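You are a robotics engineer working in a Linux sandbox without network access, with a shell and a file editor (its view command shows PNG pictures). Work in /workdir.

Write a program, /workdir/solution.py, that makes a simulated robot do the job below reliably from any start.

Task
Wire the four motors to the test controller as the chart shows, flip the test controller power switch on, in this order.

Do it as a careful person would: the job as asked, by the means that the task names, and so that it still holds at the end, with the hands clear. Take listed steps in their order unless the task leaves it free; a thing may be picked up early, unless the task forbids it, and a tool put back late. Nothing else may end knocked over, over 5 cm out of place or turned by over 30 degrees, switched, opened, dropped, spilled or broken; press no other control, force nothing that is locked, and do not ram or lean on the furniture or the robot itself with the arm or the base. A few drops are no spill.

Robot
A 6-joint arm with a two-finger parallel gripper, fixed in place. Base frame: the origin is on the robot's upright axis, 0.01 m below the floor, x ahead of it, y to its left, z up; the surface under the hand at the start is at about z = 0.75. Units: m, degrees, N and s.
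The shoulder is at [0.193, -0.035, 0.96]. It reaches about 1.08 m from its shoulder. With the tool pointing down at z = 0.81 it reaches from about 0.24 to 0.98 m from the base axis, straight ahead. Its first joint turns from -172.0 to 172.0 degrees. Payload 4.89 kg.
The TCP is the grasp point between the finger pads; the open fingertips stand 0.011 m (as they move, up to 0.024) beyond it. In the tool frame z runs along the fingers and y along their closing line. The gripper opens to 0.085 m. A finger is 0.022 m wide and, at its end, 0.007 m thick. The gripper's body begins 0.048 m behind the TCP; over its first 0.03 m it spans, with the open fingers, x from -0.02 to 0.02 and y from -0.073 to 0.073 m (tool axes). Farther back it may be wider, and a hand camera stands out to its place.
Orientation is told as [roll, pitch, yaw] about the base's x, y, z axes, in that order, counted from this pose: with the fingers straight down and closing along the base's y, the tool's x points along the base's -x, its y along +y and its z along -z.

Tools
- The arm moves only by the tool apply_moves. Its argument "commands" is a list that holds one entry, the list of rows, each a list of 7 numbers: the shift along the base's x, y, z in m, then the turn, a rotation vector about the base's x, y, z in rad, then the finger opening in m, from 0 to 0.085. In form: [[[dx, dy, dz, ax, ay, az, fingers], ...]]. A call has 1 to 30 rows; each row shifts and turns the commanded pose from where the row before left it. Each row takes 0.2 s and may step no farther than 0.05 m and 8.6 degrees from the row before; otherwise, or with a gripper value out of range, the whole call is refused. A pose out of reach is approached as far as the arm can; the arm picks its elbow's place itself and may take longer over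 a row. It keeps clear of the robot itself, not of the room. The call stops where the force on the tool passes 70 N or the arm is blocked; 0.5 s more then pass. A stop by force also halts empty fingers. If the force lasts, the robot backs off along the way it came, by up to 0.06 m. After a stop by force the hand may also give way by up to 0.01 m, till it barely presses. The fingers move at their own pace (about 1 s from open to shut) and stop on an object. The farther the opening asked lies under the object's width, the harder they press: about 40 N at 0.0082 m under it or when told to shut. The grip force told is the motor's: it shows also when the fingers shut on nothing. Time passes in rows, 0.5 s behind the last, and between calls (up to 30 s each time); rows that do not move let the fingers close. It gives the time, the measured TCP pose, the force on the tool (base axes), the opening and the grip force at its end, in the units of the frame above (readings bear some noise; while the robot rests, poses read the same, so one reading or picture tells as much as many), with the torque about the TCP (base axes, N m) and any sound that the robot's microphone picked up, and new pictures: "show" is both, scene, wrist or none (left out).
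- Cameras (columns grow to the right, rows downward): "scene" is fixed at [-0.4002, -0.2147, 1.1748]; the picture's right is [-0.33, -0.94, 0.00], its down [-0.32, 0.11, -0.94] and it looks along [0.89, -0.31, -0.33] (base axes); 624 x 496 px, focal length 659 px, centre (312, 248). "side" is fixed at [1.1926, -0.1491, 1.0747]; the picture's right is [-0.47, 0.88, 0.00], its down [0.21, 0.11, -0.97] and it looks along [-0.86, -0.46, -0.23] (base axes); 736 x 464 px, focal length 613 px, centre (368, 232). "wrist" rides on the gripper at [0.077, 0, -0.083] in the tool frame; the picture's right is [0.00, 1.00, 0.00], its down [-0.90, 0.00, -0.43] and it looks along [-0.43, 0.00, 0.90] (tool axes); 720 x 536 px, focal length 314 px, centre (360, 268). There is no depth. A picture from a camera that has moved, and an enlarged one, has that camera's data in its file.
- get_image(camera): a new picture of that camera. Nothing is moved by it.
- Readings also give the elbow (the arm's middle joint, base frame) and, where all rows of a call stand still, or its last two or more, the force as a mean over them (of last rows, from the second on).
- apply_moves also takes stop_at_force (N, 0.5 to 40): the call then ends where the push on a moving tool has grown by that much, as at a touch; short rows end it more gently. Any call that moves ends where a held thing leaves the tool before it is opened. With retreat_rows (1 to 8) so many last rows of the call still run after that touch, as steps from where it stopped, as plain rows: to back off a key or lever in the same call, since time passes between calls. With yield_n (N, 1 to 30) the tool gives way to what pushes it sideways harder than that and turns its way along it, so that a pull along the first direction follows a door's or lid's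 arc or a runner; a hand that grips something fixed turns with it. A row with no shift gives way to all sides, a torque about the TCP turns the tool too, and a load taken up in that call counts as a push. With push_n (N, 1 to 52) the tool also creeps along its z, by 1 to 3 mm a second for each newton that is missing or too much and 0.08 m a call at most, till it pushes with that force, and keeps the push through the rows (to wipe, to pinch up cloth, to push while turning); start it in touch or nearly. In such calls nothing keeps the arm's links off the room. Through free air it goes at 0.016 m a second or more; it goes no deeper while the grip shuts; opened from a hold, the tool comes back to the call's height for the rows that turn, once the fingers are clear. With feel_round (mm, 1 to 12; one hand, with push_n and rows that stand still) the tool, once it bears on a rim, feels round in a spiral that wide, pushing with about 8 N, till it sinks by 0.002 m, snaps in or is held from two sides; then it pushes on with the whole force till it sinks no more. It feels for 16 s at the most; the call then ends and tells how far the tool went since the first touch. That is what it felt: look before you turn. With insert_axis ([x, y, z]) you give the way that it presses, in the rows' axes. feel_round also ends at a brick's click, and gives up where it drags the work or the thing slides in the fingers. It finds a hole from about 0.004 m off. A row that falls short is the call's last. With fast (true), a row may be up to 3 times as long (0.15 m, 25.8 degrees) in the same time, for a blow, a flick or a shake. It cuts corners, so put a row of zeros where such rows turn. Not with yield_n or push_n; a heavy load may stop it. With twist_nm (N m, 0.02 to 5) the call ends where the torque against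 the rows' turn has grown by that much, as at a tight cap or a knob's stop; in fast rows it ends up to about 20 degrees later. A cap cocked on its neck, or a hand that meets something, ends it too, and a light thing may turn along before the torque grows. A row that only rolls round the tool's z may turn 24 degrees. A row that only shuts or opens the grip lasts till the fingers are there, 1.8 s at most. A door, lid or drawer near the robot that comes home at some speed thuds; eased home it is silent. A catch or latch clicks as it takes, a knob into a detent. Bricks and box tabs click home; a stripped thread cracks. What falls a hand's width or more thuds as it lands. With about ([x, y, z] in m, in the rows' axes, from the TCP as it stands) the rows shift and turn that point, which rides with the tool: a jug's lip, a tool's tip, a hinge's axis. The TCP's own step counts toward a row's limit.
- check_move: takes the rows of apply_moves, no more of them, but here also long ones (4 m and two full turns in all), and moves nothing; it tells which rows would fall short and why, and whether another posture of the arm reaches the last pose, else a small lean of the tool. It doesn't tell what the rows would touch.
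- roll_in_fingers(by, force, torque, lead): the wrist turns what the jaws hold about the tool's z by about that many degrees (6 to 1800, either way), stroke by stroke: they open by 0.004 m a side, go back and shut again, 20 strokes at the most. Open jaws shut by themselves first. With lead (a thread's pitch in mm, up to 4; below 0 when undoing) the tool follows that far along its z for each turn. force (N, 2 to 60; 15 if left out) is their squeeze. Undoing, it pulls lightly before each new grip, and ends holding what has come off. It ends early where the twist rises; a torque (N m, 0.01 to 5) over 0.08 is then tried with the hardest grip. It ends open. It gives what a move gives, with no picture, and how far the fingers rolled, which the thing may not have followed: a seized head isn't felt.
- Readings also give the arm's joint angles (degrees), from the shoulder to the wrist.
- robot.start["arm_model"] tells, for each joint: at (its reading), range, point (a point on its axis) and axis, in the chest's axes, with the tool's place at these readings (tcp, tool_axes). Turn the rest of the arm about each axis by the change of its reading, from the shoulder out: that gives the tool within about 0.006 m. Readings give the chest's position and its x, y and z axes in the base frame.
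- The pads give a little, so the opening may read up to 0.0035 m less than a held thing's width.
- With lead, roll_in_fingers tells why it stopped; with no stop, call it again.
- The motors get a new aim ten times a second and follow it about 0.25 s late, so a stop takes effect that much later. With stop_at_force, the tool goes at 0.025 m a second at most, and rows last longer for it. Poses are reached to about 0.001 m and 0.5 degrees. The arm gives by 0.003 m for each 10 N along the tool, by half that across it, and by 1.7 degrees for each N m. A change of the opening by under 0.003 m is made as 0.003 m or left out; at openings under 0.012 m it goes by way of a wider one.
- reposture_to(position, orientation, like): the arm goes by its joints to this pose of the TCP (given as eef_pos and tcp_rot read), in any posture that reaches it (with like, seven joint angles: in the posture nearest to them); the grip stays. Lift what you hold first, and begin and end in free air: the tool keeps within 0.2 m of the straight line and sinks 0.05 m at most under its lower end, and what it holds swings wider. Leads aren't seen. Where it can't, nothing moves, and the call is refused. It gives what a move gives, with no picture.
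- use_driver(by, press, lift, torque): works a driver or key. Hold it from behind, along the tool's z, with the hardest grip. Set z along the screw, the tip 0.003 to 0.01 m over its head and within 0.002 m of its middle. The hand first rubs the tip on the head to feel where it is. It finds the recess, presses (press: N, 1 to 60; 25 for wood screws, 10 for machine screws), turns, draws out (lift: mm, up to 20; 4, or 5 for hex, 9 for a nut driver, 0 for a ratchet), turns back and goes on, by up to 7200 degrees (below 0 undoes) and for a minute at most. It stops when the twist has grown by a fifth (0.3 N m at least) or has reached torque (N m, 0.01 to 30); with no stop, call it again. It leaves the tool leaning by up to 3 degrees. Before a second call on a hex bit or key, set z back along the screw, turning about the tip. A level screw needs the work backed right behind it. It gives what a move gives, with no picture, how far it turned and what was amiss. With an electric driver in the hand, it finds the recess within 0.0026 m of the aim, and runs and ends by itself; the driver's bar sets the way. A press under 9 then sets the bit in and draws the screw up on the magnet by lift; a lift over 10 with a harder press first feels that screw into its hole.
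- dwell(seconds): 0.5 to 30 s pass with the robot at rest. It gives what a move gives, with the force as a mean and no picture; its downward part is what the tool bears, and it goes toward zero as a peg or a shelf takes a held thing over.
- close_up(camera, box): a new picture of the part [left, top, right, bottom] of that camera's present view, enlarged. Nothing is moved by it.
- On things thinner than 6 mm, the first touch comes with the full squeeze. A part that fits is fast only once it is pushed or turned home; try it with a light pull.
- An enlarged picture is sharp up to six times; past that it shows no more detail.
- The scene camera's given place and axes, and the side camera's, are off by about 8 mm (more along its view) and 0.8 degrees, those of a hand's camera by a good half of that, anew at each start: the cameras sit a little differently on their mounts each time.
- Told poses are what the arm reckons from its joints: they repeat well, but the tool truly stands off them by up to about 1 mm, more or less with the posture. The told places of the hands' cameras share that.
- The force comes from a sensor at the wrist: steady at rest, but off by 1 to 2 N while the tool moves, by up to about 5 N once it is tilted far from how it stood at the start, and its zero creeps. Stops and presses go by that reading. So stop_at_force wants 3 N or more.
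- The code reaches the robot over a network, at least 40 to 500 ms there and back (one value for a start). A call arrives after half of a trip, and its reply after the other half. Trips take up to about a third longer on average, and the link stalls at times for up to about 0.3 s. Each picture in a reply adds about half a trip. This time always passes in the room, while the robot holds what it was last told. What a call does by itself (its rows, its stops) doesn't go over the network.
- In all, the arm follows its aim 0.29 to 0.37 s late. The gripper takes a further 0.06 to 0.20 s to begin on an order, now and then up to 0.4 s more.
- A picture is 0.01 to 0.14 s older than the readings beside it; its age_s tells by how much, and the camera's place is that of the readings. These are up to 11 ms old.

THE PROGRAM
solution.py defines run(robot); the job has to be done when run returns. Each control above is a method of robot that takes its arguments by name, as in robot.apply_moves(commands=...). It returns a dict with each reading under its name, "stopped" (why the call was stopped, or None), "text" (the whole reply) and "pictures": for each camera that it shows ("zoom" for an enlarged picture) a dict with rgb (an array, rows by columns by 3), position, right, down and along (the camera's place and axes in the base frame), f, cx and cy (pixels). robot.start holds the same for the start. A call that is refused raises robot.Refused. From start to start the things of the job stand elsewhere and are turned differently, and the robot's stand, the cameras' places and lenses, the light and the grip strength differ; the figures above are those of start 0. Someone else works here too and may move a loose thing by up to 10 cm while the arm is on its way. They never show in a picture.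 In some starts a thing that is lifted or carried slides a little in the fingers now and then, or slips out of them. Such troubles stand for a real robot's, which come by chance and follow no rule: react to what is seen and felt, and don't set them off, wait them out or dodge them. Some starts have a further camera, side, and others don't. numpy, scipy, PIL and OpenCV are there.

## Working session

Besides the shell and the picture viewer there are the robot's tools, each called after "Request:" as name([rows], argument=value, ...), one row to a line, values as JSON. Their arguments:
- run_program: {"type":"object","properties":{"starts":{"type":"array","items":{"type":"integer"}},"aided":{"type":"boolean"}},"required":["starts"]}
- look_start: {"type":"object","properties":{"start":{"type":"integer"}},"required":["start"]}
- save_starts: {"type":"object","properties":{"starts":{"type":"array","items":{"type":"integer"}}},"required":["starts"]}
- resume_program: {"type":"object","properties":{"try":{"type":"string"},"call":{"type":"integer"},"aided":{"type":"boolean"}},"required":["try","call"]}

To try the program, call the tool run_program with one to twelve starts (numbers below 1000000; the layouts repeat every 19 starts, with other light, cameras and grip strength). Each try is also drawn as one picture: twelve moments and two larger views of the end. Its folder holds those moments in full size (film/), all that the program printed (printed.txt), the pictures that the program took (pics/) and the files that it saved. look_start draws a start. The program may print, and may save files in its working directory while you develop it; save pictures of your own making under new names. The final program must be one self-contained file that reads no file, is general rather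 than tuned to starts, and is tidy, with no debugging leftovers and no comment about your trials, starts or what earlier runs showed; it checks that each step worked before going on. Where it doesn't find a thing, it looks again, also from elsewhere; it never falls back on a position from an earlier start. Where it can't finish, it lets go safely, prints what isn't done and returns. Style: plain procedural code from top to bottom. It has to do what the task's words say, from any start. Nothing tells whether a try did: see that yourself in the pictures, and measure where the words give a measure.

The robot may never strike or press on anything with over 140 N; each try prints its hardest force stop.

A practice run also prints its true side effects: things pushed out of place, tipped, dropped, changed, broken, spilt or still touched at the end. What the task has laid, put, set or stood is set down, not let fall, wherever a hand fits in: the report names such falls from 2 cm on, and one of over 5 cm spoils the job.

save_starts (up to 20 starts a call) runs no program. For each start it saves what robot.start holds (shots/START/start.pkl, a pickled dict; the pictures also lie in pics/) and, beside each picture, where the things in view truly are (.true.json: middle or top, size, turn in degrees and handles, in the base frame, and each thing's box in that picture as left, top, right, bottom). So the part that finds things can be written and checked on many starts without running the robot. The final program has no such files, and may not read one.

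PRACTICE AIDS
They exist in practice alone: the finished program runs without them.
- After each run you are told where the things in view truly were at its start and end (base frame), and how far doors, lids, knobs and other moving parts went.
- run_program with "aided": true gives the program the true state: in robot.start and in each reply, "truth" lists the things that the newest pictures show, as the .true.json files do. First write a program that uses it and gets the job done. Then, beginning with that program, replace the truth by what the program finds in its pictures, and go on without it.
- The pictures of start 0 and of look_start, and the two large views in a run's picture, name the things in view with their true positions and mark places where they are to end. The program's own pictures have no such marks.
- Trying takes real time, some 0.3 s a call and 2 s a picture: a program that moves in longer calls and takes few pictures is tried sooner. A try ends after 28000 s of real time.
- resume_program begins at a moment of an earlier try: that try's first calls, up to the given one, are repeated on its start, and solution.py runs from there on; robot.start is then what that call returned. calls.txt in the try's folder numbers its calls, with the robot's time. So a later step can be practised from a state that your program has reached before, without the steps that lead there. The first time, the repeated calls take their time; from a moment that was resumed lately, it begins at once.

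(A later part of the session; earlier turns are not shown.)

```bash
cd /workdir && wc -l main.py tail.py && cat dev.sh && sed -n 1,420p main.py
```

```text
 1360 main.py
   80 tail.py
 1440 total
#!/bin/sh
cd /workdir && cat main.py tail.py > solution.py && python3 -m py_compile solution.py && (python3 -m pyflakes main.py 2>/dev/null; true)
"""Wire four motors to the test controller as the chart shows, then switch the controller on.

Work is done in a bench frame that is measured anew at every run: its origin lies on the bench under the middle
of the row of sockets, x runs along the row, y out of the sockets and z up.  A pose is [x, y, z, yaw, pitch, roll].
A hand pose is that of the shut fingertips, with x pointing away from the wrist camera and z up the fingers.
A plug pose is that of the middle of its body, with x towards its tip.
"""
from itertools import combinations, product
from types import SimpleNamespace

import cv2
import numpy as np
from scipy import ndimage
from scipy.optimize import least_squares
from scipy.spatial import ConvexHull, cKDTree
from scipy.spatial.transform import Rotation

# The equipment.
COLOURS = ("red", "green", "blue", "yellow")
SOCKET_X = np.array([-0.270, -0.190, -0.081, -0.027, 0.027, 0.081, 0.190, 0.270])
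SOCKET_Z = 0.034
SOCKETS = np.array([[x, 0.0, SOCKET_Z] for x in SOCKET_X])
MOTORS = (0, 1, 6, 7)
SWITCH_PIVOT = np.array([-0.060, -0.035, 0.064])
BODY_HALF = np.array([0.014, 0.009, 0.007])
TIP_END, TIP_LENGTH, TAIL_END = 0.023, 0.009, -0.021
LEAD_LENGTH = 0.40
ROUGH_BENCH_Z = 0.75

# The hand.
FINGERTIP = 0.024
CAMERA_PLACE = np.array([-0.077, 0.0, 0.083 + FINGERTIP])
CAMERA_AXIS = np.array([0.43, 0.0, -0.903])
WIDE, AROUND_PLUG, AROUND_LEAD, SHUT = 0.085, 0.028, 0.015, 0.0
FACING = -90.0
LEAN = -6.0
GRIP_SETBACK = 0.002
SAG = 0.0004
GRIP_Z, CARRY_Z, HOVER_Z, TRAVEL_Z = 0.005, 0.036, 0.05, 0.115
STAGE = np.array([0.0, 0.11, 0.0])
OVERVIEW = np.array([0.0, 0.16, 0.335, FACING, 0.0, 0.0])

# The map of the bench in front of the sockets.
CELL = 0.002
MAP_X, MAP_Y = np.meshgrid(np.arange(-0.55, 0.55, CELL), np.arange(-0.08, 0.38, CELL))
MAP = np.stack([MAP_X, MAP_Y, np.full_like(MAP_X, 0.002)], axis=-1)
LINK = 0.01


# ---------------------------------------------------------------- geometry

def wrap(angle):
    return (angle + 180.0) % 360.0 - 180.0


def bearing(vector):
    return np.degrees(np.arctan2(vector[1], vector[0]))


def make_pose(place, yaw, pitch=0.0, roll=0.0):
    return np.array([*place, yaw, pitch, roll], float)


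def shifted(pose, x=0.0, y=0.0, z=0.0):
    return pose + np.array([x, y, z, 0.0, 0.0, 0.0])


def at_height(pose, z):
    return shifted(pose, z=z - pose[2])


def axes_of(pose):
    return Rotation.from_euler("ZYX", pose[3:], degrees=True).as_matrix()


def out_of(pose, points):
    """Points given in the pose's own frame, told in the frame around it."""
    return np.asarray(points) @ axes_of(pose).T + pose[:3]


def into(pose, points):
    return (np.asarray(points) - pose[:3]) @ axes_of(pose)


def lattice(xs, ys, zs):
    return np.array(list(product(xs, ys, zs)), float)


def body_corners():
    signs = lattice((1, -1), (1, -1), (1, -1))
    return np.concatenate([signs * (BODY_HALF - 0.0013 * cut) for cut in 1 - np.eye(3)])


def tip_corners():
    return np.concatenate([lattice((BODY_HALF[0], TIP_END - 0.0008), (0.006, -0.006), (0.003, -0.003)),
                           lattice((TIP_END,), (0.0052, -0.0052), (0.0022, -0.0022))])


def seated_pose(socket):
    return make_pose(SOCKETS[socket] + [0.0, BODY_HALF[0], 0.0], FACING)


# ---------------------------------------------------------------- moving the arm

def hand_pose(job):
    roll, pitch, yaw = job.reply["tcp_rot"]
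    joints = job.reply["joint angles"]
    wound = joints[0] - joints[-1]
    tcp = make_pose(job.reply["eef_pos"], wound + wrap(yaw - wound), pitch, roll)
    return make_pose(into(job.frame, out_of(tcp, [0, 0, -FINGERTIP])), tcp[3] - job.frame[3], pitch, roll)


def reach_margin(job, pose):
    """About how far the pose lies within the arm's reach, which ends at its stretch, its wrist and its own mast."""
    wrist = out_of(job.frame, out_of(pose, [0, 0, FINGERTIP + 0.242])) - [0.06, 0.0, 0.96]
    radius = np.hypot(wrist[0], wrist[1])
    if radius < 0.27:
        return radius - 0.27
    swing = bearing(wrist) - np.degrees(np.arcsin(0.1333 / radius))
    outward = np.array([np.cos(np.radians(swing)), np.sin(np.radians(swing)), 0.0])
    up = axes_of(job.frame) @ axes_of(pose)[:, 2]
    tilt = np.arctan2(up @ outward, up[2])
    ahead, above = wrist @ outward - 0.0997 * np.cos(tilt), wrist[2] + 0.0997 * np.sin(tilt)
    span = np.hypot(ahead, above)
    shoulder = 90 - np.degrees(np.arctan2(above, ahead) + np.arccos(min((span ** 2 + 0.0268) / (0.85 * span), 1)))
    mast = np.interp(shoulder, [5, 15, 27, 35, 42, 46], [-105.6, -108.1, -108.6, -112.1, -116.6, -126])
    return min(0.815 - span, span - 0.19, 0.005 * (swing - mast), 0.004 * (170 - abs(swing - pose[3] - job.frame[3])))


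def in_reach(job, pose):
    return reach_margin(job, pose) > 0.008


def socket_leans(job, socket):
    """The least and the greatest pitch of the hand at which the arm can offer a plug to the socket and press it in."""
    pitches = np.arange(-32.0, 3.0, 2.0)
    margins = np.array([min(reach_margin(job, make_pose([SOCKET_X[socket], y, z], FACING, pitch))
                            for y, z in ((0.0, SOCKET_Z), (0.045, 0.045))) for pitch in pitches])
    usable = pitches[margins >= min(margins.max(), 0.005)]
    return usable[0], usable[-1]


def rows_through(job, poses, opening, step, turn):
    path = [job.aim]
    for pose in poses:
        change = pose - path[-1]
        count = int(np.ceil(max(np.linalg.norm(change[:3]) / step, np.abs(change[3:]).sum() / turn, 1)))
        path.extend(np.linspace(path[-1], pose, count + 1)[1:])
    places = np.round([out_of(job.frame, out_of(pose, [0, 0, FINGERTIP])) for pose in path], 4)
    turned = Rotation.from_matrix([axes_of(job.frame) @ axes_of(pose) for pose in path])
    turns = (turned[1:] * turned[:-1].inv()).as_rotvec()
    return np.column_stack([np.diff(places, axis=0), turns, np.full(len(turns), opening)]).tolist()


def move(job, poses, opening=None, step=0.04, guard=None, pressing=False):
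    """Go through the poses; False where the move ended early.  The aim is kept in step with the arm's own."""
    job.opening = job.opening if opening is None else opening
    rows = rows_through(job, poses, job.opening, step, 8.0)
    options = {"stop_at_force": guard} if guard else {}
    for first in range(0, len(rows), 30):
        job.reply = job.robot.apply_moves(commands=[rows[first:first + 30]], **options)
        if job.reply["stopped"] or "out of reach" in job.reply["text"]:
            job.aim = hand_pose(job)
            return False
    miss = hand_pose(job) - poses[-1]
    if pressing or np.linalg.norm(job.reply["force"]) > 4.0:
        miss *= 0.0
    elif np.linalg.norm(miss[:3]) < 0.002:
        miss *= 0.35
    job.aim = poses[-1] + miss
    return True


def set_fingers(job, opening):
    job.opening = opening
    job.reply = job.robot.apply_moves(commands=[[[0.0] * 6 + [opening]] * 2])
    return job.reply["opening"]


def find_route(job, before, goal, after=()):
    """A way from the last of the poses `before` to the goal: straight, or round a corner where reach ends."""
    start = before[-1]
    corners = [np.array([goal[0], *start[1:]]), np.array([start[0], goal[1], *start[2:]]),
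               np.array([start[0], *goal[1:]]), np.array([goal[0], start[1], *goal[2:]])]
    for via in [[]] + [[corner] for corner in corners]:
        route = [*before, *via, goal, *after]
        rows = rows_through(job, route, job.opening, 1.0, 90.0)
        rows = [row for row in rows if np.abs(row[:6]).max() > 1e-6] or rows
        if "fall short" not in job.robot.check_move(commands=[rows])["text"]:
            return [pose for pose, last in zip(route, [job.aim] + route) if not np.allclose(pose, last)] or [goal]
    return None


def rise(job):
    """Lift the empty hand clear of the leads.  One that has caught on a finger is given slack till it drops off."""
    for _ in range(5):
        if job.aim[2] > TRAVEL_Z - 0.01 and np.linalg.norm(job.reply["force"]) < 4.5:
            return True
        tops = [shifted(at_height(job.aim, TRAVEL_Z), x=-inward * np.sign(job.aim[0])) for inward in (0, 0.02, 0.04)]
        top = next((pose for pose in tops if in_reach(job, pose)), tops[-1])
        finished = move(job, [shifted(job.aim, z=0.015), top], step=0.025, guard=5.0)
        pull = (np.array(job.reply["force"]) @ axes_of(job.frame))[:2]
        if job.reply["stopped"] or np.linalg.norm(pull) > 3.0:
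            x, y = 0.04 * pull / max(np.linalg.norm(pull), 1.0)
            eased = shifted(job.aim, x, max(y, min(0.07 - job.aim[1], 0.0)))
            move(job, [eased], max(job.opening - 0.006, SHUT), step=0.01, guard=8.0)
        elif finished:
            return True
    return False


def travel(job, goal, opening):
    """Take the empty hand up, across above everything, and down to the goal."""
    if job.aim[2] < TRAVEL_Z + 0.005 and not rise(job):
        return False
    route = find_route(job, [job.aim], at_height(goal, max(goal[2], TRAVEL_Z)), [goal])
    if route is None:
        return False
    if goal[2] < TRAVEL_Z and len(route) > 1:
        return move(job, route[:-1], opening) and move(job, [goal, goal], step=0.02)
    return move(job, route + [goal], opening)


def viewpoint(target, distance, yaw, pitch):
    pose = make_pose(target, yaw, pitch)
    return make_pose(out_of(pose, -CAMERA_PLACE - distance * CAMERA_AXIS), yaw, pitch)


# ---------------------------------------------------------------- pictures

def as_view(picture, frame, mount):
    """A picture with its camera told in the given frame, corrected for how the camera sits on its mount."""
    told = Rotation.from_matrix(np.column_stack([picture[key] for key in ("right", "down", "along")]))
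    return SimpleNamespace(rgb=picture["rgb"], f=picture["f"], centre=np.array([picture["cx"], picture["cy"]]) - 0.5,
                           place=into(frame, picture["position"] + told.apply(mount[:3])), picture=picture,
                           axes=axes_of(frame).T @ (told * Rotation.from_rotvec(mount[3:])).as_matrix())


def project(view, points):
    local = (np.asarray(points) - view.place) @ view.axes
    return view.centre + view.f * local[..., :2] / np.maximum(local[..., 2:], 1e-3)


def on_plane(view, pixels, level, axis=2):
    flat = (np.asarray(pixels, float) - view.centre) / view.f
    rays = np.concatenate([flat, np.ones_like(flat[..., :1])], axis=-1) @ view.axes.T
    return view.place + rays * (level - view.place[axis]) / rays[..., axis:axis + 1]


def pixels_per_metre(view, points):
    return view.f / ((np.asarray(points) - view.place) @ view.axes[:, 2])


def sample(image, pixels, order=0, beyond=0):
    return ndimage.map_coordinates(image, [pixels[..., 1], pixels[..., 0]], order=order, cval=beyond)


def disc(radius):
    size = 2 * max(int(round(radius)), 1) + 1
    return cv2.getStructuringElement(cv2.MORPH_ELLIPSE, (size, size))


def snapshot(job, box=None):
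    if box is None:
        picture = job.robot.get_image(camera="wrist")["pictures"]["wrist"]
    else:
        picture = job.robot.close_up(camera="wrist", box=[int(round(edge)) for edge in box])["pictures"]["zoom"]
    return as_view(picture, job.frame, job.mount)


def close_view(job, target, width):
    """An enlarged picture that spans about `width` metres at the target."""
    lens = job.robot.start["pictures"]["wrist"]
    size = np.array(lens["rgb"].shape[1::-1])
    right = np.array([0.0, 1.0, 0.0])
    axes = np.column_stack([right, np.cross(CAMERA_AXIS, right), CAMERA_AXIS])
    local = (into(hand_pose(job), target) - CAMERA_PLACE) @ axes - job.mount[:3]
    half = size / 2 * np.clip(width * lens["f"] / local[2] / size[0], 1 / 6, 0.9)
    middle = np.clip([lens["cx"], lens["cy"]] + lens["f"] * local[:2] / local[2], half, size - half)
    return snapshot(job, [*(middle - half), *(middle + half)])


def wide_view(job):
    """All that the wrist camera sees above the open fingers, put together from two enlarged halves."""
    height, width = job.robot.start["pictures"]["wrist"]["rgb"].shape[:2]
    left = snapshot(job, [0, 0, 0.555 * width, 0.597 * height])
    right = snapshot(job, [0.445 * width, 0, width, 0.597 * height])
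    seam, offset = int(left.centre[0]), int(round(left.centre[0] - right.centre[0]))
    left.rgb = np.hstack([left.rgb[:, :seam], right.rgb[:, seam - offset:]])
    return left


def chroma(rgb):
    """The logarithms of red over green and of green over blue, which hardly change with shade."""
    light = np.log(cv2.GaussianBlur(rgb.astype(np.float32), (0, 0), 0.8) + 8.0)
    return light[..., 0] - light[..., 1], light[..., 1] - light[..., 2]


def colour_masks(rgb, wood):
    warm, sallow = chroma(rgb)
    masks = {"red": (warm > max(wood[0] + 0.3, 0.58)) & (sallow < warm),
             "green": (warm < -0.27) & (sallow > 0.05),
             "blue": (sallow < -0.28) & (warm < 0.0),
             "yellow": (sallow > max(wood[1] + 0.36, 0.7)) & (warm > -0.15) & (warm < 0.5),
             "white": (np.abs(warm + sallow) < max(0.45 * sum(wood), 0.22)) & (np.abs(warm) < 0.2)}
    return {name: mask.astype(np.uint8) for name, mask in masks.items()}


# ---------------------------------------------------------------- finding the equipment

def strands_in(view):
    """Middle and direction of each thin red, green or blue strand that is about as long as a lead."""
    ticks = np.arange(-1.1, 1.1, 0.004)
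    ground = np.stack([*np.meshgrid(ticks, ticks), np.full((len(ticks),) * 2, ROUGH_BENCH_Z)], axis=-1)
    pixels, found = project(view, ground), []
    warm, sallow = (ratio - ndimage.median_filter(ratio, 11) for ratio in chroma(view.rgb))
    masks = colour_masks(view.rgb, (0.4, 0.5))
    for colour, thin in (("red", warm > 0.15), ("green", (warm < -0.12) & (sallow > 0.8 * warm)),
                         ("blue", (sallow < -0.15) & (sallow < 0.8 * warm) & (warm < -0.05))):
        solid = sample(masks[colour], pixels)
        seen = solid | sample(thin.astype(np.uint8), pixels)
        count, labels = cv2.connectedComponents(cv2.dilate(seen, disc(3)))
        labels, solid, places = labels[seen > 0], solid[seen > 0], ground[seen > 0]
        for label in range(1, count):
            points = places[labels == label]
            if len(points) > 80 and solid[labels == label].sum() > 40:
                spread, directions = np.linalg.eigh(np.cov(points[:, :2].T))
                middle = (points.min(axis=0) + points.max(axis=0)) / 2
                if 0.1 ** 2 < spread[1] < 0.22 ** 2 and spread[0] < 0.025 ** 2 and np.hypot(*middle[:2]) < 1.0:
                    found.append((middle, directions[:, 1]))
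    return found


def guess_work_areas(robot):
    """Poses in the base frame that lie on the leads and face the equipment, the likeliest first."""
    views = [as_view(picture, np.zeros(6), np.zeros(6))
             for name, picture in robot.start["pictures"].items() if name != "wrist"]
    strands = [strand for view in views for strand in strands_in(view)]
    aims = [on_plane(view, view.centre + [0, 0.12 * view.f], ROUGH_BENCH_Z) for view in views]
    guesses = []
    if strands:
        first = min((place for place, _ in strands), key=lambda place: np.linalg.norm(place - aims[0]))
        strands = [(place, along) for place, along in strands if np.linalg.norm(place - first) < 0.35]
        middle = np.mean([place for place, _ in strands], axis=0)
        across = np.linalg.eigh(sum(np.outer(along, along) for _, along in strands))[1][:, 0]
        guesses.append(make_pose(middle, bearing(across * np.sign(across @ middle[:2]))))
        guesses += [make_pose(out_of(guesses[0], [x, y, 0]), guesses[0][3])
                    for x, y in ((0.08, 0), (0, 0.15), (0, -0.15), (-0.08, 0))]
    guesses += [make_pose(aim, bearing(aim) + turn) for turn in (0, -35, 35) for aim in aims]
    return guesses + [make_pose(out_of(make_pose([0, 0, ROUGH_BENCH_Z], yaw), [0.65, 0, 0]), yaw)
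                      for yaw in range(-90, 91, 30)]


def dark_mouths(view, level):
    """Pixel centres of the solid dark patches that are about as large as a socket's mouth at that height."""
    grey = view.rgb.astype(np.float32).mean(axis=2)
    around = cv2.morphologyEx(cv2.GaussianBlur(grey, (0, 0), 0.8), cv2.MORPH_CLOSE, disc(0.035 * view.f))
    labels, _ = ndimage.label(grey < 0.6 * around)
    found = []
    for label, (rows, columns) in enumerate(ndimage.find_objects(labels), 1):
        if min(rows.start, columns.start, grey.shape[0] - rows.stop, grey.shape[1] - columns.stop) < 3:
            continue
        window = np.s_[rows.start - 3:rows.stop + 3, columns.start - 3:columns.stop + 3]
        core = labels[window] == label
        if not 8 <= core.sum() <= 0.01 * view.f ** 2:
            continue
        patch = ndimage.binary_dilation(core, np.ones((3, 3)))
        light = 0.85 * np.median(grey[window][ndimage.binary_dilation(patch) & ~patch])
        dark = np.percentile(grey[window][core], 30)
        if dark >= 0.65 * light:
            continue
        weights = (np.clip((light - grey[window]) / (light - dark), 0, 1) * patch).ravel()
        pixels = np.mgrid[window][::-1].reshape(2, -1)
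        centre = pixels @ weights / weights.sum()
        sides = np.sqrt(12 * np.linalg.eigvalsh(np.cov(pixels, aweights=weights, ddof=0)) + 1e-6)
        scale = pixels_per_metre(view, on_plane(view, centre, level))
        if weights.sum() > 0.72 * sides.prod() and 0.006 < sides[1] / scale < 0.02:
            found.append(centre)
    return np.array(found).reshape(-1, 2)


def find_socket_row(view):
    """The bench frame at which most dark patches of the view fall on sockets, or None."""
    level = ROUGH_BENCH_Z + SOCKET_Z
    points = on_plane(view, dark_mouths(view, level), level)
    best, best_score = None, 4.5
    for first, second in product(points, repeat=2):
        if np.cross(second - first, view.place - first)[2] <= 0:
            continue
        for left, right in combinations(SOCKET_X, 2):
            along = (second - first) / (right - left)
            scale = np.linalg.norm(along)
            if right - left > 0.15 and 0.88 < scale < 1.12:
                expected = first + np.outer(SOCKET_X - left, along)
                misses = np.linalg.norm(expected[:, None] - points, axis=2).min(axis=1)
                score = np.maximum(1 - (misses / 0.005) ** 2, 0).sum()
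                if score > best_score:
                    middle = view.place + (first - left * along - view.place) / scale
                    best, best_score = make_pose(middle - [0, 0, SOCKET_Z], bearing(along)), score
    return best


def set_frame(job, frame):
    job.aim = make_pose(into(frame, out_of(job.frame, job.aim[:3])), job.aim[3] + job.frame[3] - frame[3], *job.aim[4:])
    job.frame = frame


def calibrate(job):
    """Look at the sockets from several sides, and fit the bench frame together with the camera's mounting."""
    shots = []
    for x, turn, pitch, distance in ((0.0, 0, -30, 0.28), (-0.1, 35, -15, 0.30), (-0.13, 0, 0, 0.25),
                                     (0.0, 0, -8, 0.23), (0.13, 0, 0, 0.25), (0.1, -35, -15, 0.30)):
        if travel(job, viewpoint([x, 0, SOCKET_Z], distance, FACING + turn, pitch), WIDE):
            view = snapshot(job)
            mouths = dark_mouths(view, SOCKET_Z)
            if len(mouths):
                shots.append((view.picture, cKDTree(mouths)))
    if len(shots) < 4:
        return False
```

```bash
cd /workdir && sed -n 420,900p main.py
```

```text
    def expected(values):
        frame = make_pose(values[:3], np.degrees(values[3]))
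        return np.array([project(as_view(picture, frame, values[4:]), SOCKETS) for picture, _ in shots])

    values = np.array([*job.frame[:3], np.radians(job.frame[3]), *job.mount])
    for tolerance in (16.0, 8.0, 4.0, 2.0):
        guess = expected(values)
        seen = np.array([tree.data[tree.query(pixels)[1]] for pixels, (_, tree) in zip(guess, shots)])
        matched = np.linalg.norm(seen - guess, axis=2) < tolerance
        values = least_squares(lambda v: np.append((expected(v) - seen)[matched], v[4:] * 25), values,
                               loss="soft_l1", f_scale=tolerance / 8, x_scale=1e-3).x
    close = np.linalg.norm(expected(values) - seen, axis=2) < 1.2
    if close.sum() < 4 * len(shots) or not close.any(axis=0).all():
        return False
    job.mount = values[4:]
    set_frame(job, make_pose(values[:3], np.degrees(values[3])))
    return True


def find_equipment(job):
    for area in guess_work_areas(job.robot):
        set_frame(job, np.zeros(6))
        for distance, pitch in ((0.45, -22), (0.42, -10)):
            if travel(job, viewpoint(out_of(area, [0.2, 0, 0]), distance, area[3], pitch), WIDE):
                frame = find_socket_row(wide_view(job))
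                if frame is not None:
                    set_frame(job, frame)
                    if calibrate(job):
                        return
                break
    raise RuntimeError("the controller and the motors were not found")


def measure_wood(job):
    if not travel(job, OVERVIEW, WIDE):
        raise RuntimeError("the bench can't be looked over")
    view = snapshot(job)
    pixels = project(view, lattice(np.linspace(-0.3, 0.3, 60), np.linspace(0.04, 0.24, 20), [0.0]))
    job.wood = tuple(float(np.median(sample(ratio, pixels))) for ratio in chroma(view.rgb))


def chart_colours(view, wood):
    """The colours of the eight line ends on the chart, in the order of the sockets, or None."""
    masks, lines = colour_masks(view.rgb, wood), {}
    for colour in COLOURS:
        rows, columns = np.nonzero(masks[colour])
        points = on_plane(view, np.column_stack([columns, rows]), 0.09)[:, :2]
        behind = (np.abs(points[:, 0]) < 0.42) & (points[:, 1] < -0.075) & (points[:, 1] > -0.42)
        if behind.sum() < 50:
            return None
        labels = cv2.connectedComponents(cv2.dilate(masks[colour], disc(0.015 * view.f)))[1][rows, columns][behind]
        lines[colour] = points[behind][labels == np.bincount(labels).argmax()]
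    corners = cv2.boxPoints(cv2.minAreaRect(np.concatenate(list(lines.values())).astype(np.float32) * 1000))
    along = max(corners[1] - corners[0], corners[2] - corners[1], key=np.linalg.norm)
    along = along / np.linalg.norm(along) * np.sign(along[0])
    ends = []
    for colour, points in lines.items():
        across, up = points @ along, points @ [along[1], -along[0]]
        left = across < (across.min() + across.max()) / 2
        for leg in (left, ~left):
            if leg.sum() < 10:
                return None
            ends.append((np.median(across[leg & (up > up[leg].max() - 0.02)]), colour))
    order = [colour for _, colour in sorted(ends)]
    distinct = np.diff(sorted(place for place, _ in ends)).min() > 0.012
    return order if distinct and set(order[2:6]) == set(COLOURS) else None


def read_chart(job):
    """Read the wiring from one place after another, until two readings agree."""
    readings = []
    for x, y, pitch in ((0.05, 0.04, -25), (-0.05, 0.04, -25), (0, -0.02, -15), (0.15, 0.04, -30), (-0.12, 0.0, -25),
                        (0, 0.1, -35)):
        if travel(job, make_pose([x, y, 0.31], FACING, pitch), WIDE):
            order = chart_colours(wide_view(job), job.wood)
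            if order and order in readings:
                return order
            readings.append(order)
    raise RuntimeError("the wiring chart could not be read")


# ---------------------------------------------------------------- finding plugs and leads

def outside(view, pose, corners, pixels):
    """How many pixels each of the pixels lies outside the outline of a convex part."""
    sides = ConvexHull(project(view, out_of(pose, corners))).equations
    return (pixels @ sides[:, :2].T + sides[:, 2]).max(axis=1)


def solid_parts(masks, colour, radius):
    """The colour's mask, closed over the places where other leads cross it."""
    others = np.max([masks[other] for other in COLOURS if other != colour], axis=0)
    closed = cv2.morphologyEx(masks[colour], cv2.MORPH_CLOSE, disc(radius))
    return masks[colour] | (closed & cv2.dilate(others, disc(max(radius / 4, 2))))


def body_outline(view, masks, colour, near, within):
    """The outline pixels of the plug body that shows nearest to a place, or None."""
    scale = pixels_per_metre(view, near)
    solid = cv2.morphologyEx(solid_parts(masks, colour, 0.004 * scale), cv2.MORPH_CLOSE, disc(0.0006 * scale))
    thick = cv2.distanceTransform(solid, cv2.DIST_L2, 5) > 0.0048 * scale
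    if not thick.any():
        return None
    labels, pixels = ndimage.label(thick)[0], np.argwhere(thick)
    distances = np.linalg.norm(pixels[:, ::-1] - project(view, near), axis=1)
    if distances.min() > within * scale:
        return None
    away = cv2.distanceTransform((labels != labels[tuple(pixels[distances.argmin()])]).astype(np.uint8), cv2.DIST_L2, 5)
    contours = cv2.findContours(solid & (away < 0.0066 * scale), cv2.RETR_EXTERNAL, cv2.CHAIN_APPROX_NONE)[0]
    outline = max(contours, key=len)[:, 0].astype(float)
    return outline[::max(len(outline) // 150, 1)]


def fit_pose(misfit, start, prior, slack, tolerance):
    """The pose with the least misfit in pixels, held near the prior; values without slack stay as they are."""
    free = np.asarray(slack) > 0
    slack = np.asarray(slack, float)[free]

    def pose_at(values):
        pose = prior.copy()
        pose[free] += values * slack
        return pose

    def residuals(values):
        errors = misfit(pose_at(values)) / tolerance
        return np.append(np.sign(errors) * np.sqrt(np.log1p(errors ** 2)), values)

    result = least_squares(residuals, (start - prior)[free] / slack, method="lm", max_nfev=300)
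    return pose_at(result.x), result.cost


def fit_body(view, outline, prior, slack):
    """The plug pose whose body fills the outline, and the share of the outline that agrees with it."""
    corners = body_corners()
    scale = pixels_per_metre(view, prior[:3])

    def misfit(pose):
        return outside(view, pose, corners, outline) + 0.5

    pose = prior.copy()
    middle = on_plane(view, (outline.min(axis=0) + outline.max(axis=0)) / 2, prior[2])
    pose[:2] = np.where(np.asarray(slack[:2]) > 0, middle[:2], prior[:2])
    for tolerance in (0.0015, 0.0004):
        pose, _ = fit_pose(misfit, pose, prior, slack, max(tolerance * scale, 0.8))
    return pose, float(np.mean(np.abs(misfit(pose)) < max(0.0007 * scale, 1.2)))


def share(view, mask, pose, points):
    return float(sample(mask, project(view, out_of(pose, points))).mean())


def body_share(view, mask, pose):
    return share(view, mask, pose, lattice(np.linspace(-0.011, 0.011, 8), (-0.005, 0, 0.005), (0.004,)))


def is_covered(view, masks, colour, pose):
    """Whether another lead shows across the plug."""
    points = lattice(np.linspace(-0.012, 0.021, 23), np.linspace(-0.005, 0.005, 7), (0.003,))
    return sum(share(view, masks[other], pose, points) for other in COLOURS if other != colour) > 0.03


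def lying_plug(view, masks, colour, near):
    """The pose of a plug that lies about there, with a score for how well body, white tip and tail show."""
    outline = body_outline(view, masks, colour, near, 0.01)
    if outline is None:
        return None, 0.0
    tip = lattice((0.017, 0.019, 0.021), (-0.004, 0, 0.004), (0.003,))
    tail = lattice((-0.018, -0.021, -0.024, -0.027), (-0.001, 0.001), (0.0,))
    best, best_score = None, 0.0
    for yaw in (0, 45, 90, 135):
        pose, agreement = fit_body(view, outline, make_pose(near, yaw), [0.05, 0.05, 0, 180, 0, 0])
        for turned in (pose, make_pose(pose[:3], pose[3] + 180)):
            score = (2 * agreement + 0.5 * share(view, masks["white"], turned, tip)
                     + 0.5 * share(view, masks[colour], turned, tail))
            if score > best_score:
                best, best_score = turned, score
    return best, best_score


def loose_plugs(view, masks, colour, region, seated):
    """The poses of the colour's plugs that lie in the given region of the map."""
    pixels = project(view, MAP)
    solid = solid_parts(masks, colour, 0.004 * pixels_per_metre(view, [view.place[0], 0.15, 0]))
    depth = sample(cv2.distanceTransform(solid, cv2.DIST_L2, 5), pixels, 1) / pixels_per_metre(view, MAP) * region
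    for socket in seated:
        shadow = on_plane(view, project(view, seated_pose(socket)[:3]), MAP[0, 0, 2])
        depth[np.linalg.norm(MAP - shadow, axis=2) < 0.017] = 0
    found = []
    while depth.max() > 0.0055 and len(found) < 5:
        cell = np.unravel_index(depth.argmax(), depth.shape)
        depth[np.linalg.norm(MAP - MAP[cell], axis=2) < 0.02] = 0
        found.append(lying_plug(view, masks, colour, on_plane(view, pixels[cell], BODY_HALF[2])))
    plugs = []
    for pose, score in sorted(found, key=lambda item: -item[1]):
        if score > 1.3 and all(np.linalg.norm(pose[:2] - other[:2]) > 0.015 for other in plugs):
            plugs.append(pose)
    return plugs[:2 - len(seated)]


def hanging_height(distance):
    """The height of a lead's middle so far along it from a plug that sits in a socket."""
    return np.interp(distance, [0.0, 0.03, 0.13, 0.18], [SOCKET_Z, 0.032, 0.007, 0.002])


def trace_lead(view, distances, plug):
    """Points along the lead, LINK apart, from this plug on: the smooth line of its length that keeps nearest to it."""
    stride, turns = LINK / 2, np.radians([-34, -20, -8, 0, 8, 20, 34])
    lines = out_of(plug, [[[TAIL_END, 0, 0]]])
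    headings, costs = np.radians([plug[3] + 180]), np.zeros(1)
    for run in np.arange(stride, LEAD_LENGTH + stride / 2, stride):
        parents = np.repeat(np.arange(len(lines)), len(turns))
        headings = (headings[:, None] + turns).ravel()
        points = lines[parents, -1] + stride * np.column_stack([np.cos(headings), np.sin(headings), 0 * headings])
        points[:, 2] = hanging_height(run if plug[2] > SOCKET_Z / 2 else run + 0.13)
        astray = sample(distances, project(view, points), 1, beyond=1e3) / pixels_per_metre(view, points)
        costs = (costs[:, None] + 3 * turns ** 2).ravel() + np.minimum(astray, 0.005) / 0.002
        order = np.argsort(costs)
        states = np.round(np.column_stack([points[:, :2] / CELL, headings / 0.25])) @ [1e6, 1e3, 1]
        best = order[np.sort(np.unique(states[order], return_index=True)[1])[:250]]
        lines = np.concatenate([lines[parents[best]], points[best, None]], axis=1)
        headings, costs = headings[best], costs[best]
    return lines[0, ::2]


def leads_on_top(view, masks, distances, path):
    """Where other leads lie across this one, as index along the path and colour."""
    marks = np.arange(0, len(path) - 1, 0.1)
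    pixels = project(view, np.column_stack([np.interp(marks, range(len(path)), values) for values in path.T]))
    hidden = sample(distances, pixels, 1) > 1.2
    return sorted({(round(mark), colour) for colour in COLOURS
                   for mark in marks[hidden & (sample(masks[colour], pixels) > 0)]})


def likely_end(points):
    """A plug's pose at the far end of a lead's points, for a lead of which no plug shows."""
    end = points[np.linalg.norm(points - points.mean(axis=0), axis=1).argmax()]
    inward = points[np.linalg.norm(points - end, axis=1) < 0.06].mean(axis=0) - end
    return make_pose(out_of(make_pose(end, bearing(inward)), [BODY_HALF[0], 0, 0]), bearing(-inward))


def find_leads(job, view):
    """Each lead's loose ends, its hanging parts and the bench that it covers.  Sockets seen empty are struck off."""
    masks, pixels = colour_masks(view.rgb, job.wood), project(view, MAP)
    knob = project(view, SWITCH_PIVOT + lattice((-0.02, 0.02), (-0.008, 0.008), (0.005, 0.032)))
    cv2.fillConvexPoly(masks["red"], cv2.convexHull(knob.astype(np.int32)), 0)
    for socket in sorted(job.seated):
        pose = seated_pose(socket)
        in_view = body_share(view, np.ones_like(masks["red"]), pose) == 1
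        if in_view and body_share(view, masks[job.wiring[socket]], pose) < 0.35:
            job.seated.discard(socket)
    leads = {}
    for colour in COLOURS:
        seen = sample(masks[colour], pixels)
        if seen.sum() < 40:
            continue
        labels = cv2.connectedComponents(cv2.dilate(seen, disc(0.024 / CELL)))[1]
        region = labels == np.bincount(labels[seen > 0]).argmax()
        seated = [socket for socket in sorted(job.seated) if job.wiring[socket] == colour]
        plugs = loose_plugs(view, masks, colour, region, seated) if len(seated) < 2 else []
        points = MAP[region & (seen > 0)]
        distances = (cv2.distanceTransform(1 - masks[colour], cv2.DIST_L2, 5)
                     - np.minimum(cv2.distanceTransform(masks[colour], cv2.DIST_L2, 5), 2) / 2)
        known = plugs + [seated_pose(socket) for socket in seated] or [likely_end(points)]
        paths = [trace_lead(view, distances, plug) for plug in known]
        loose = list(zip(plugs, paths)) + [(None, paths[0][::-1])] * (len(plugs) + len(seated) < 2)
        ends = [SimpleNamespace(plug=plug, path=path, under=leads_on_top(view, masks, distances, path),
                                covered=plug is None or is_covered(view, masks, colour, plug)) for plug, path in loose]
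        leads[colour] = SimpleNamespace(colour=colour, seated=seated, plugs=plugs, ends=ends, points=points,
                                        hanging=[point for path in paths for point in path if point[2] > 0.01])
    return leads


# ---------------------------------------------------------------- room for the hand

def equipment_boxes():
    """Boxes that stand on the bench, as x, y, yaw, half length, half width and height."""
    boxes = [[0, -0.036, 0, 0.116, 0.036, 0.065], [0, -0.036, 0, 0.137, 0.011, 0.006],
             [*SWITCH_PIVOT[:2], 0, 0.022, 0.012, 0.098]]
    for x in SOCKET_X[list(MOTORS)]:
        boxes += [[x, -0.036, 0, 0.028, 0.036, 0.021], [x, -0.006, 0, 0.013, 0.006, 0.047],
                  [x, -0.032, 0, 0.022, 0.022, 0.062], [x, -0.032, 0, 0.015, 0.015, 0.079]]
    return boxes


def obstacles(leads, but_plug=None, but_lead=None):
    boxes = equipment_boxes()
    for lead in leads.values():
        for plug in lead.plugs + [seated_pose(socket) for socket in lead.seated]:
            if plug is not but_plug:
                boxes.append([*plug[:2], plug[3], 0.022, BODY_HALF[1], plug[2] + BODY_HALF[1]])
        if lead is not but_lead:
            boxes += [[x, y, 0, 0.005, 0.005, z + 0.002] for x, y, z in lead.hanging]
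    return np.array(boxes)


def hand_points(opening):
    """Points on the underside of the fingers, their links, the palm and the camera."""
    inner, across = opening / 2, np.linspace(-1, 1, 5)
    parts = [lattice(0.011 * across, (inner, inner + 0.007), (0.0,)),
             lattice(0.009 * across, (inner + 0.014,), (0.005,)),
             lattice(0.0195 * across, (inner, inner + 0.016), (0.038,)),
             lattice(0.02 * across, (0.0, 0.02, 0.04), (0.072,)),
             lattice((-0.105, -0.085, -0.065, -0.04, 0.04), (0.0, 0.025), (0.092,))]
    for y, z in np.linspace([inner + 0.031, 0.044], [0.067, 0.09], 7):
        parts.append(lattice((-0.014, 0.0, 0.014), (y,), (z,)))
    points = np.concatenate(parts)
    return np.concatenate([points, points * [1, -1, 1]])


def clearance(boxes, pose, points):
    """The least gap between the boxes and the points of a hand at that pose; below zero where they meet."""
    boxes = boxes[np.linalg.norm(boxes[:, :2] - pose[:2], axis=1) < boxes[:, 3] + 0.16]
    points = out_of(pose, points)
    x, y = points[:, :1] - boxes[:, 0], points[:, 1:2] - boxes[:, 1]
    cos, sin = np.cos(np.radians(boxes[:, 2])), np.sin(np.radians(boxes[:, 2]))
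    beside = np.maximum(np.abs(x * cos + y * sin) - boxes[:, 3], np.abs(y * cos - x * sin) - boxes[:, 4])
    return float(np.maximum(beside, points[:, 2:] - boxes[:, 5]).min(initial=0.05))


def reachable_turn(job, pose):
    """The pose with the wrist wound so that it can be reached from above, or None."""
    nearest = FACING + wrap(pose[3] - FACING)
    for yaw in (nearest, nearest - 360 * np.sign(nearest - FACING)):
        turned = make_pose(pose[:3], yaw, *pose[4:])
        if in_reach(job, turned) and in_reach(job, at_height(turned, TRAVEL_Z)):
            return turned
    return None


def plug_grasp(job, plug, pitch=LEAN, roll=0.0):
    place = out_of(make_pose(plug[:3], plug[3]), [-GRIP_SETBACK, 0, 0])
    corner = np.abs(np.sin(np.radians([pitch, roll]))) @ [0.011, 0.019]
    height = max(GRIP_Z, corner + 0.0018, plug[2] - 0.005)
    return reachable_turn(job, make_pose([*place[:2], height], plug[3], pitch, roll))


def roomy_grasp(job, boxes, plug, socket, room):
    """The grasp that best suits the socket, of those that are in reach and leave the hand so much room; or None."""
    least, most = job.leans[socket]
    best = min(max(LEAN, least + 4), most - 4)
    pitches = sorted({best, LEAN, 0.0, -12.0, -18.0, -26.0}, key=lambda pitch: abs(pitch - best))
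    for pitch, roll in [(pitch, 0) for pitch in pitches] + [(0, roll) for roll in (9, -9, 17, -17)]:
        grasp = plug_grasp(job, plug, pitch, roll)
        if grasp is not None and clearance(boxes, grasp, hand_points(AROUND_PLUG)) > room:
            return grasp
    return None


def would_snag(leads, end, index, start, goal):
    """Whether moving this point of the lead would lift a plugged lead that lies on it into the fingers' way."""
    way = np.linspace(start[:2], goal[:2], 30)
    for crossing, colour in end.under:
        if colour in leads and leads[colour].seated:
            lifted = abs(crossing - index) * LINK < np.linalg.norm(end.path[crossing, :2] - goal[:2]) + 0.08
            if lifted and cKDTree(leads[colour].points[:, :2]).query(way[2:])[0].min() < 0.012:
                return True
    return False


def socket_for(job, lead, end):
    """The lead's free socket; of two, the one on this end's side."""
    free = [socket for socket, colour in enumerate(job.wiring) if colour == lead.colour and socket not in job.seated]
    return free[0] if end.path[0, 0] < end.path[-1, 0] else free[-1]


def setbacks(job, colour, place, radius):
    """How often work on this lead has failed near that place."""
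    return sum(name == colour and np.linalg.norm(where[:2] - place[:2]) < radius for name, where in job.failures)


# ---------------------------------------------------------------- drawing a plug into the open by its lead

def lead_grasps(job, leads, lead, path):
    """Places where the fingers fit round the lead, as cost, index along the path and hand pose, best first."""
    boxes, hand = obstacles(leads), hand_points(AROUND_LEAD)
    foreign = np.concatenate([other.points for other in leads.values() if other is not lead] + [np.ones((1, 3))])
    grasps = []
    for index in range(2, len(path) - 3):
        if path[index, 2] > 0.008:
            continue
        yaw = bearing(path[index - 1] - path[index + 1])
        near = np.abs(into(make_pose(path[index], yaw), foreign))
        crowding = max(0.004 - np.maximum(near[:, 0] - 0.011, near[:, 1] - 0.015).min(), 0.0)
        options = []
        for turn, roll in product((0, 180), (0, 10, -10)):
            pose = reachable_turn(job, make_pose([*path[index, :2], 0.001], yaw + turn, 0, roll))
            room = -1.0 if pose is None else clearance(boxes, pose, hand)
            if room > 0.003:
                options.append((0.01 * abs(roll) + abs(pose[3] - FACING) / 9000 - 5 * min(room, 0.008), pose))
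        if options:
            cost, pose = min(options, key=lambda option: option[0])
            cost += 0.5 * LINK * abs(index - 3) + 25 * crowding + 0.1 * setbacks(job, lead.colour, pose, 0.02)
            grasps.append((cost, index, pose))
    return sorted(grasps, key=lambda grasp: grasp[0])


def trailed_chains(chain, shifts):
    """How a chain of points comes to lie when its last point is drawn over the bench by each of the shifts."""
    lengths = np.linalg.norm(np.diff(chain, axis=0), axis=1)
    chains = np.repeat(chain[None], len(shifts), axis=0)
    for _ in range(25):
        chains[:, -1] += shifts / 25
        for index in reversed(range(len(lengths))):
            link = chains[:, index] - chains[:, index + 1]
            stretch = np.linalg.norm(link, axis=1, keepdims=True) / max(lengths[index], 1e-6)
            chains[:, index] = chains[:, index + 1] + link / np.maximum(stretch, 1.0)
    return chains


def stray_cost(place):
    """How badly a place lies outside the open middle of the bench, between the sockets and the edge."""
    return max(abs(place[0]) - 0.25, 0) + 6 * max(place[1] - 0.22, 0) + 2 * max(0.1 - place[1], 0)


def resting_cost(job, plug, boxes, hand, foreign):
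    """How awkward a plug that lay there would be to pick up."""
    grasp = plug_grasp(job, plug)
    if grasp is None:
        return 0.6 + stray_cost(plug) + abs(plug[0])
    return (stray_cost(plug) + 0.15 * (reach_margin(job, grasp) < 0.03)
            + 12 * (0.02 - min(clearance(boxes, grasp, hand), 0.02))
            + 3 * (0.03 - min(foreign.query(plug[:2])[0], 0.03)))


def other_leads(leads, lead):
    points = [other.points[:, :2] for other in leads.values() if other is not lead]
    return cKDTree(np.concatenate(points + [np.ones((1, 2))]))


def has_slack(lead, place, from_loose_end):
    """Whether the point so far along the lead can be taken to that place without tugging at a seated plug."""
    tails = [out_of(seated_pose(socket), [TAIL_END, 0, 0]) for socket in lead.seated]
    return all(np.linalg.norm(place[:2] - tail[:2]) < LEAD_LENGTH - from_loose_end - 0.035 for tail in tails)


def pinning_cost(leads, end, index, chain, socket):
    """How much of the lead would still have to be drawn out from under plugged leads, once it lay like the chain."""
    worst = 0.0
    for crossing, colour in end.under:
        single = SimpleNamespace(path=end.path, under=[(crossing, colour)])
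        if would_snag(leads, single, -2, end.path[0], SOCKETS[socket] + STAGE):
            moved = np.linalg.norm(chain[1] - end.path[0, :2]) if crossing < index else 0.0
            left = crossing * LINK + 0.055 - moved
            worst = max(worst, 0.1 + 2 * left if left > 0 else 0.0)
    return worst


def plan_drawing(job, leads, lead, end):
    """Where to take the lead and where to draw it so that the end's plug, seen or not, comes to lie free; or None."""
    path, socket = end.path, socket_for(job, lead, end)
    boxes, foreign = obstacles(leads, end.plug), other_leads(leads, lead)
    open_hand, shut_hand = hand_points(AROUND_PLUG), hand_points(AROUND_LEAD)
    head = make_pose(3 * path[0] - 2 * path[1], bearing(path[0] - path[1])) if end.plug is None else end.plug
    shifts = np.array([[length * np.cos(angle), length * np.sin(angle)]
                       for length in (0.04, 0.07, 0.1, 0.14, 0.19, 0.25) for angle in np.arange(16) * np.pi / 8])
    plans, tried = [], []
    for cost, index, grasp in lead_grasps(job, leads, lead, path):
        if len(tried) == 7 or any(abs(index - other) < 3 for other in tried):
            continue
        tried.append(index)
        for shift, chain in zip(shifts, trailed_chains(np.vstack([head[:2], path[:index + 1, :2]]), shifts)):
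            goal = make_pose([*(grasp[:2] + shift), GRIP_Z], grasp[3])
            if (not 0.07 < goal[1] < 0.22 or not has_slack(lead, goal, index * LINK)
                    or np.linalg.norm(chain[0] - head[:2]) < 0.025
                    or not (in_reach(job, goal) and in_reach(job, at_height(goal, TRAVEL_Z)))
                    or clearance(boxes, goal, shut_hand) < 0.005):
                continue
            trailed = make_pose([*chain[0], BODY_HALF[2]], bearing(chain[0] - chain[1]))
            outcomes = [trailed] + [shifted(head, *shift)] * (index * LINK < 0.06)
            total = cost + 0.4 * np.linalg.norm(shift) + 0.5 * would_snag(leads, end, index, grasp, goal)
            total += max(resting_cost(job, outcome, boxes, open_hand, foreign) for outcome in outcomes)
            total += 0.2 * abs(trailed[0] - SOCKET_X[socket]) + pinning_cost(leads, end, index, chain, socket)
            if not lead.seated:
                pushed = path[-1, :2] + shift * np.clip((index * LINK - 0.15) / 0.15, 0, 1)
                total += 2 * max(stray_cost(pushed) - stray_cost(path[-1]), 0)
            plans.append((total, grasp, goal))
    return min(plans, key=lambda plan: plan[0])[1:] if plans else None


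def safe_height(boxes, route, lowest):
```

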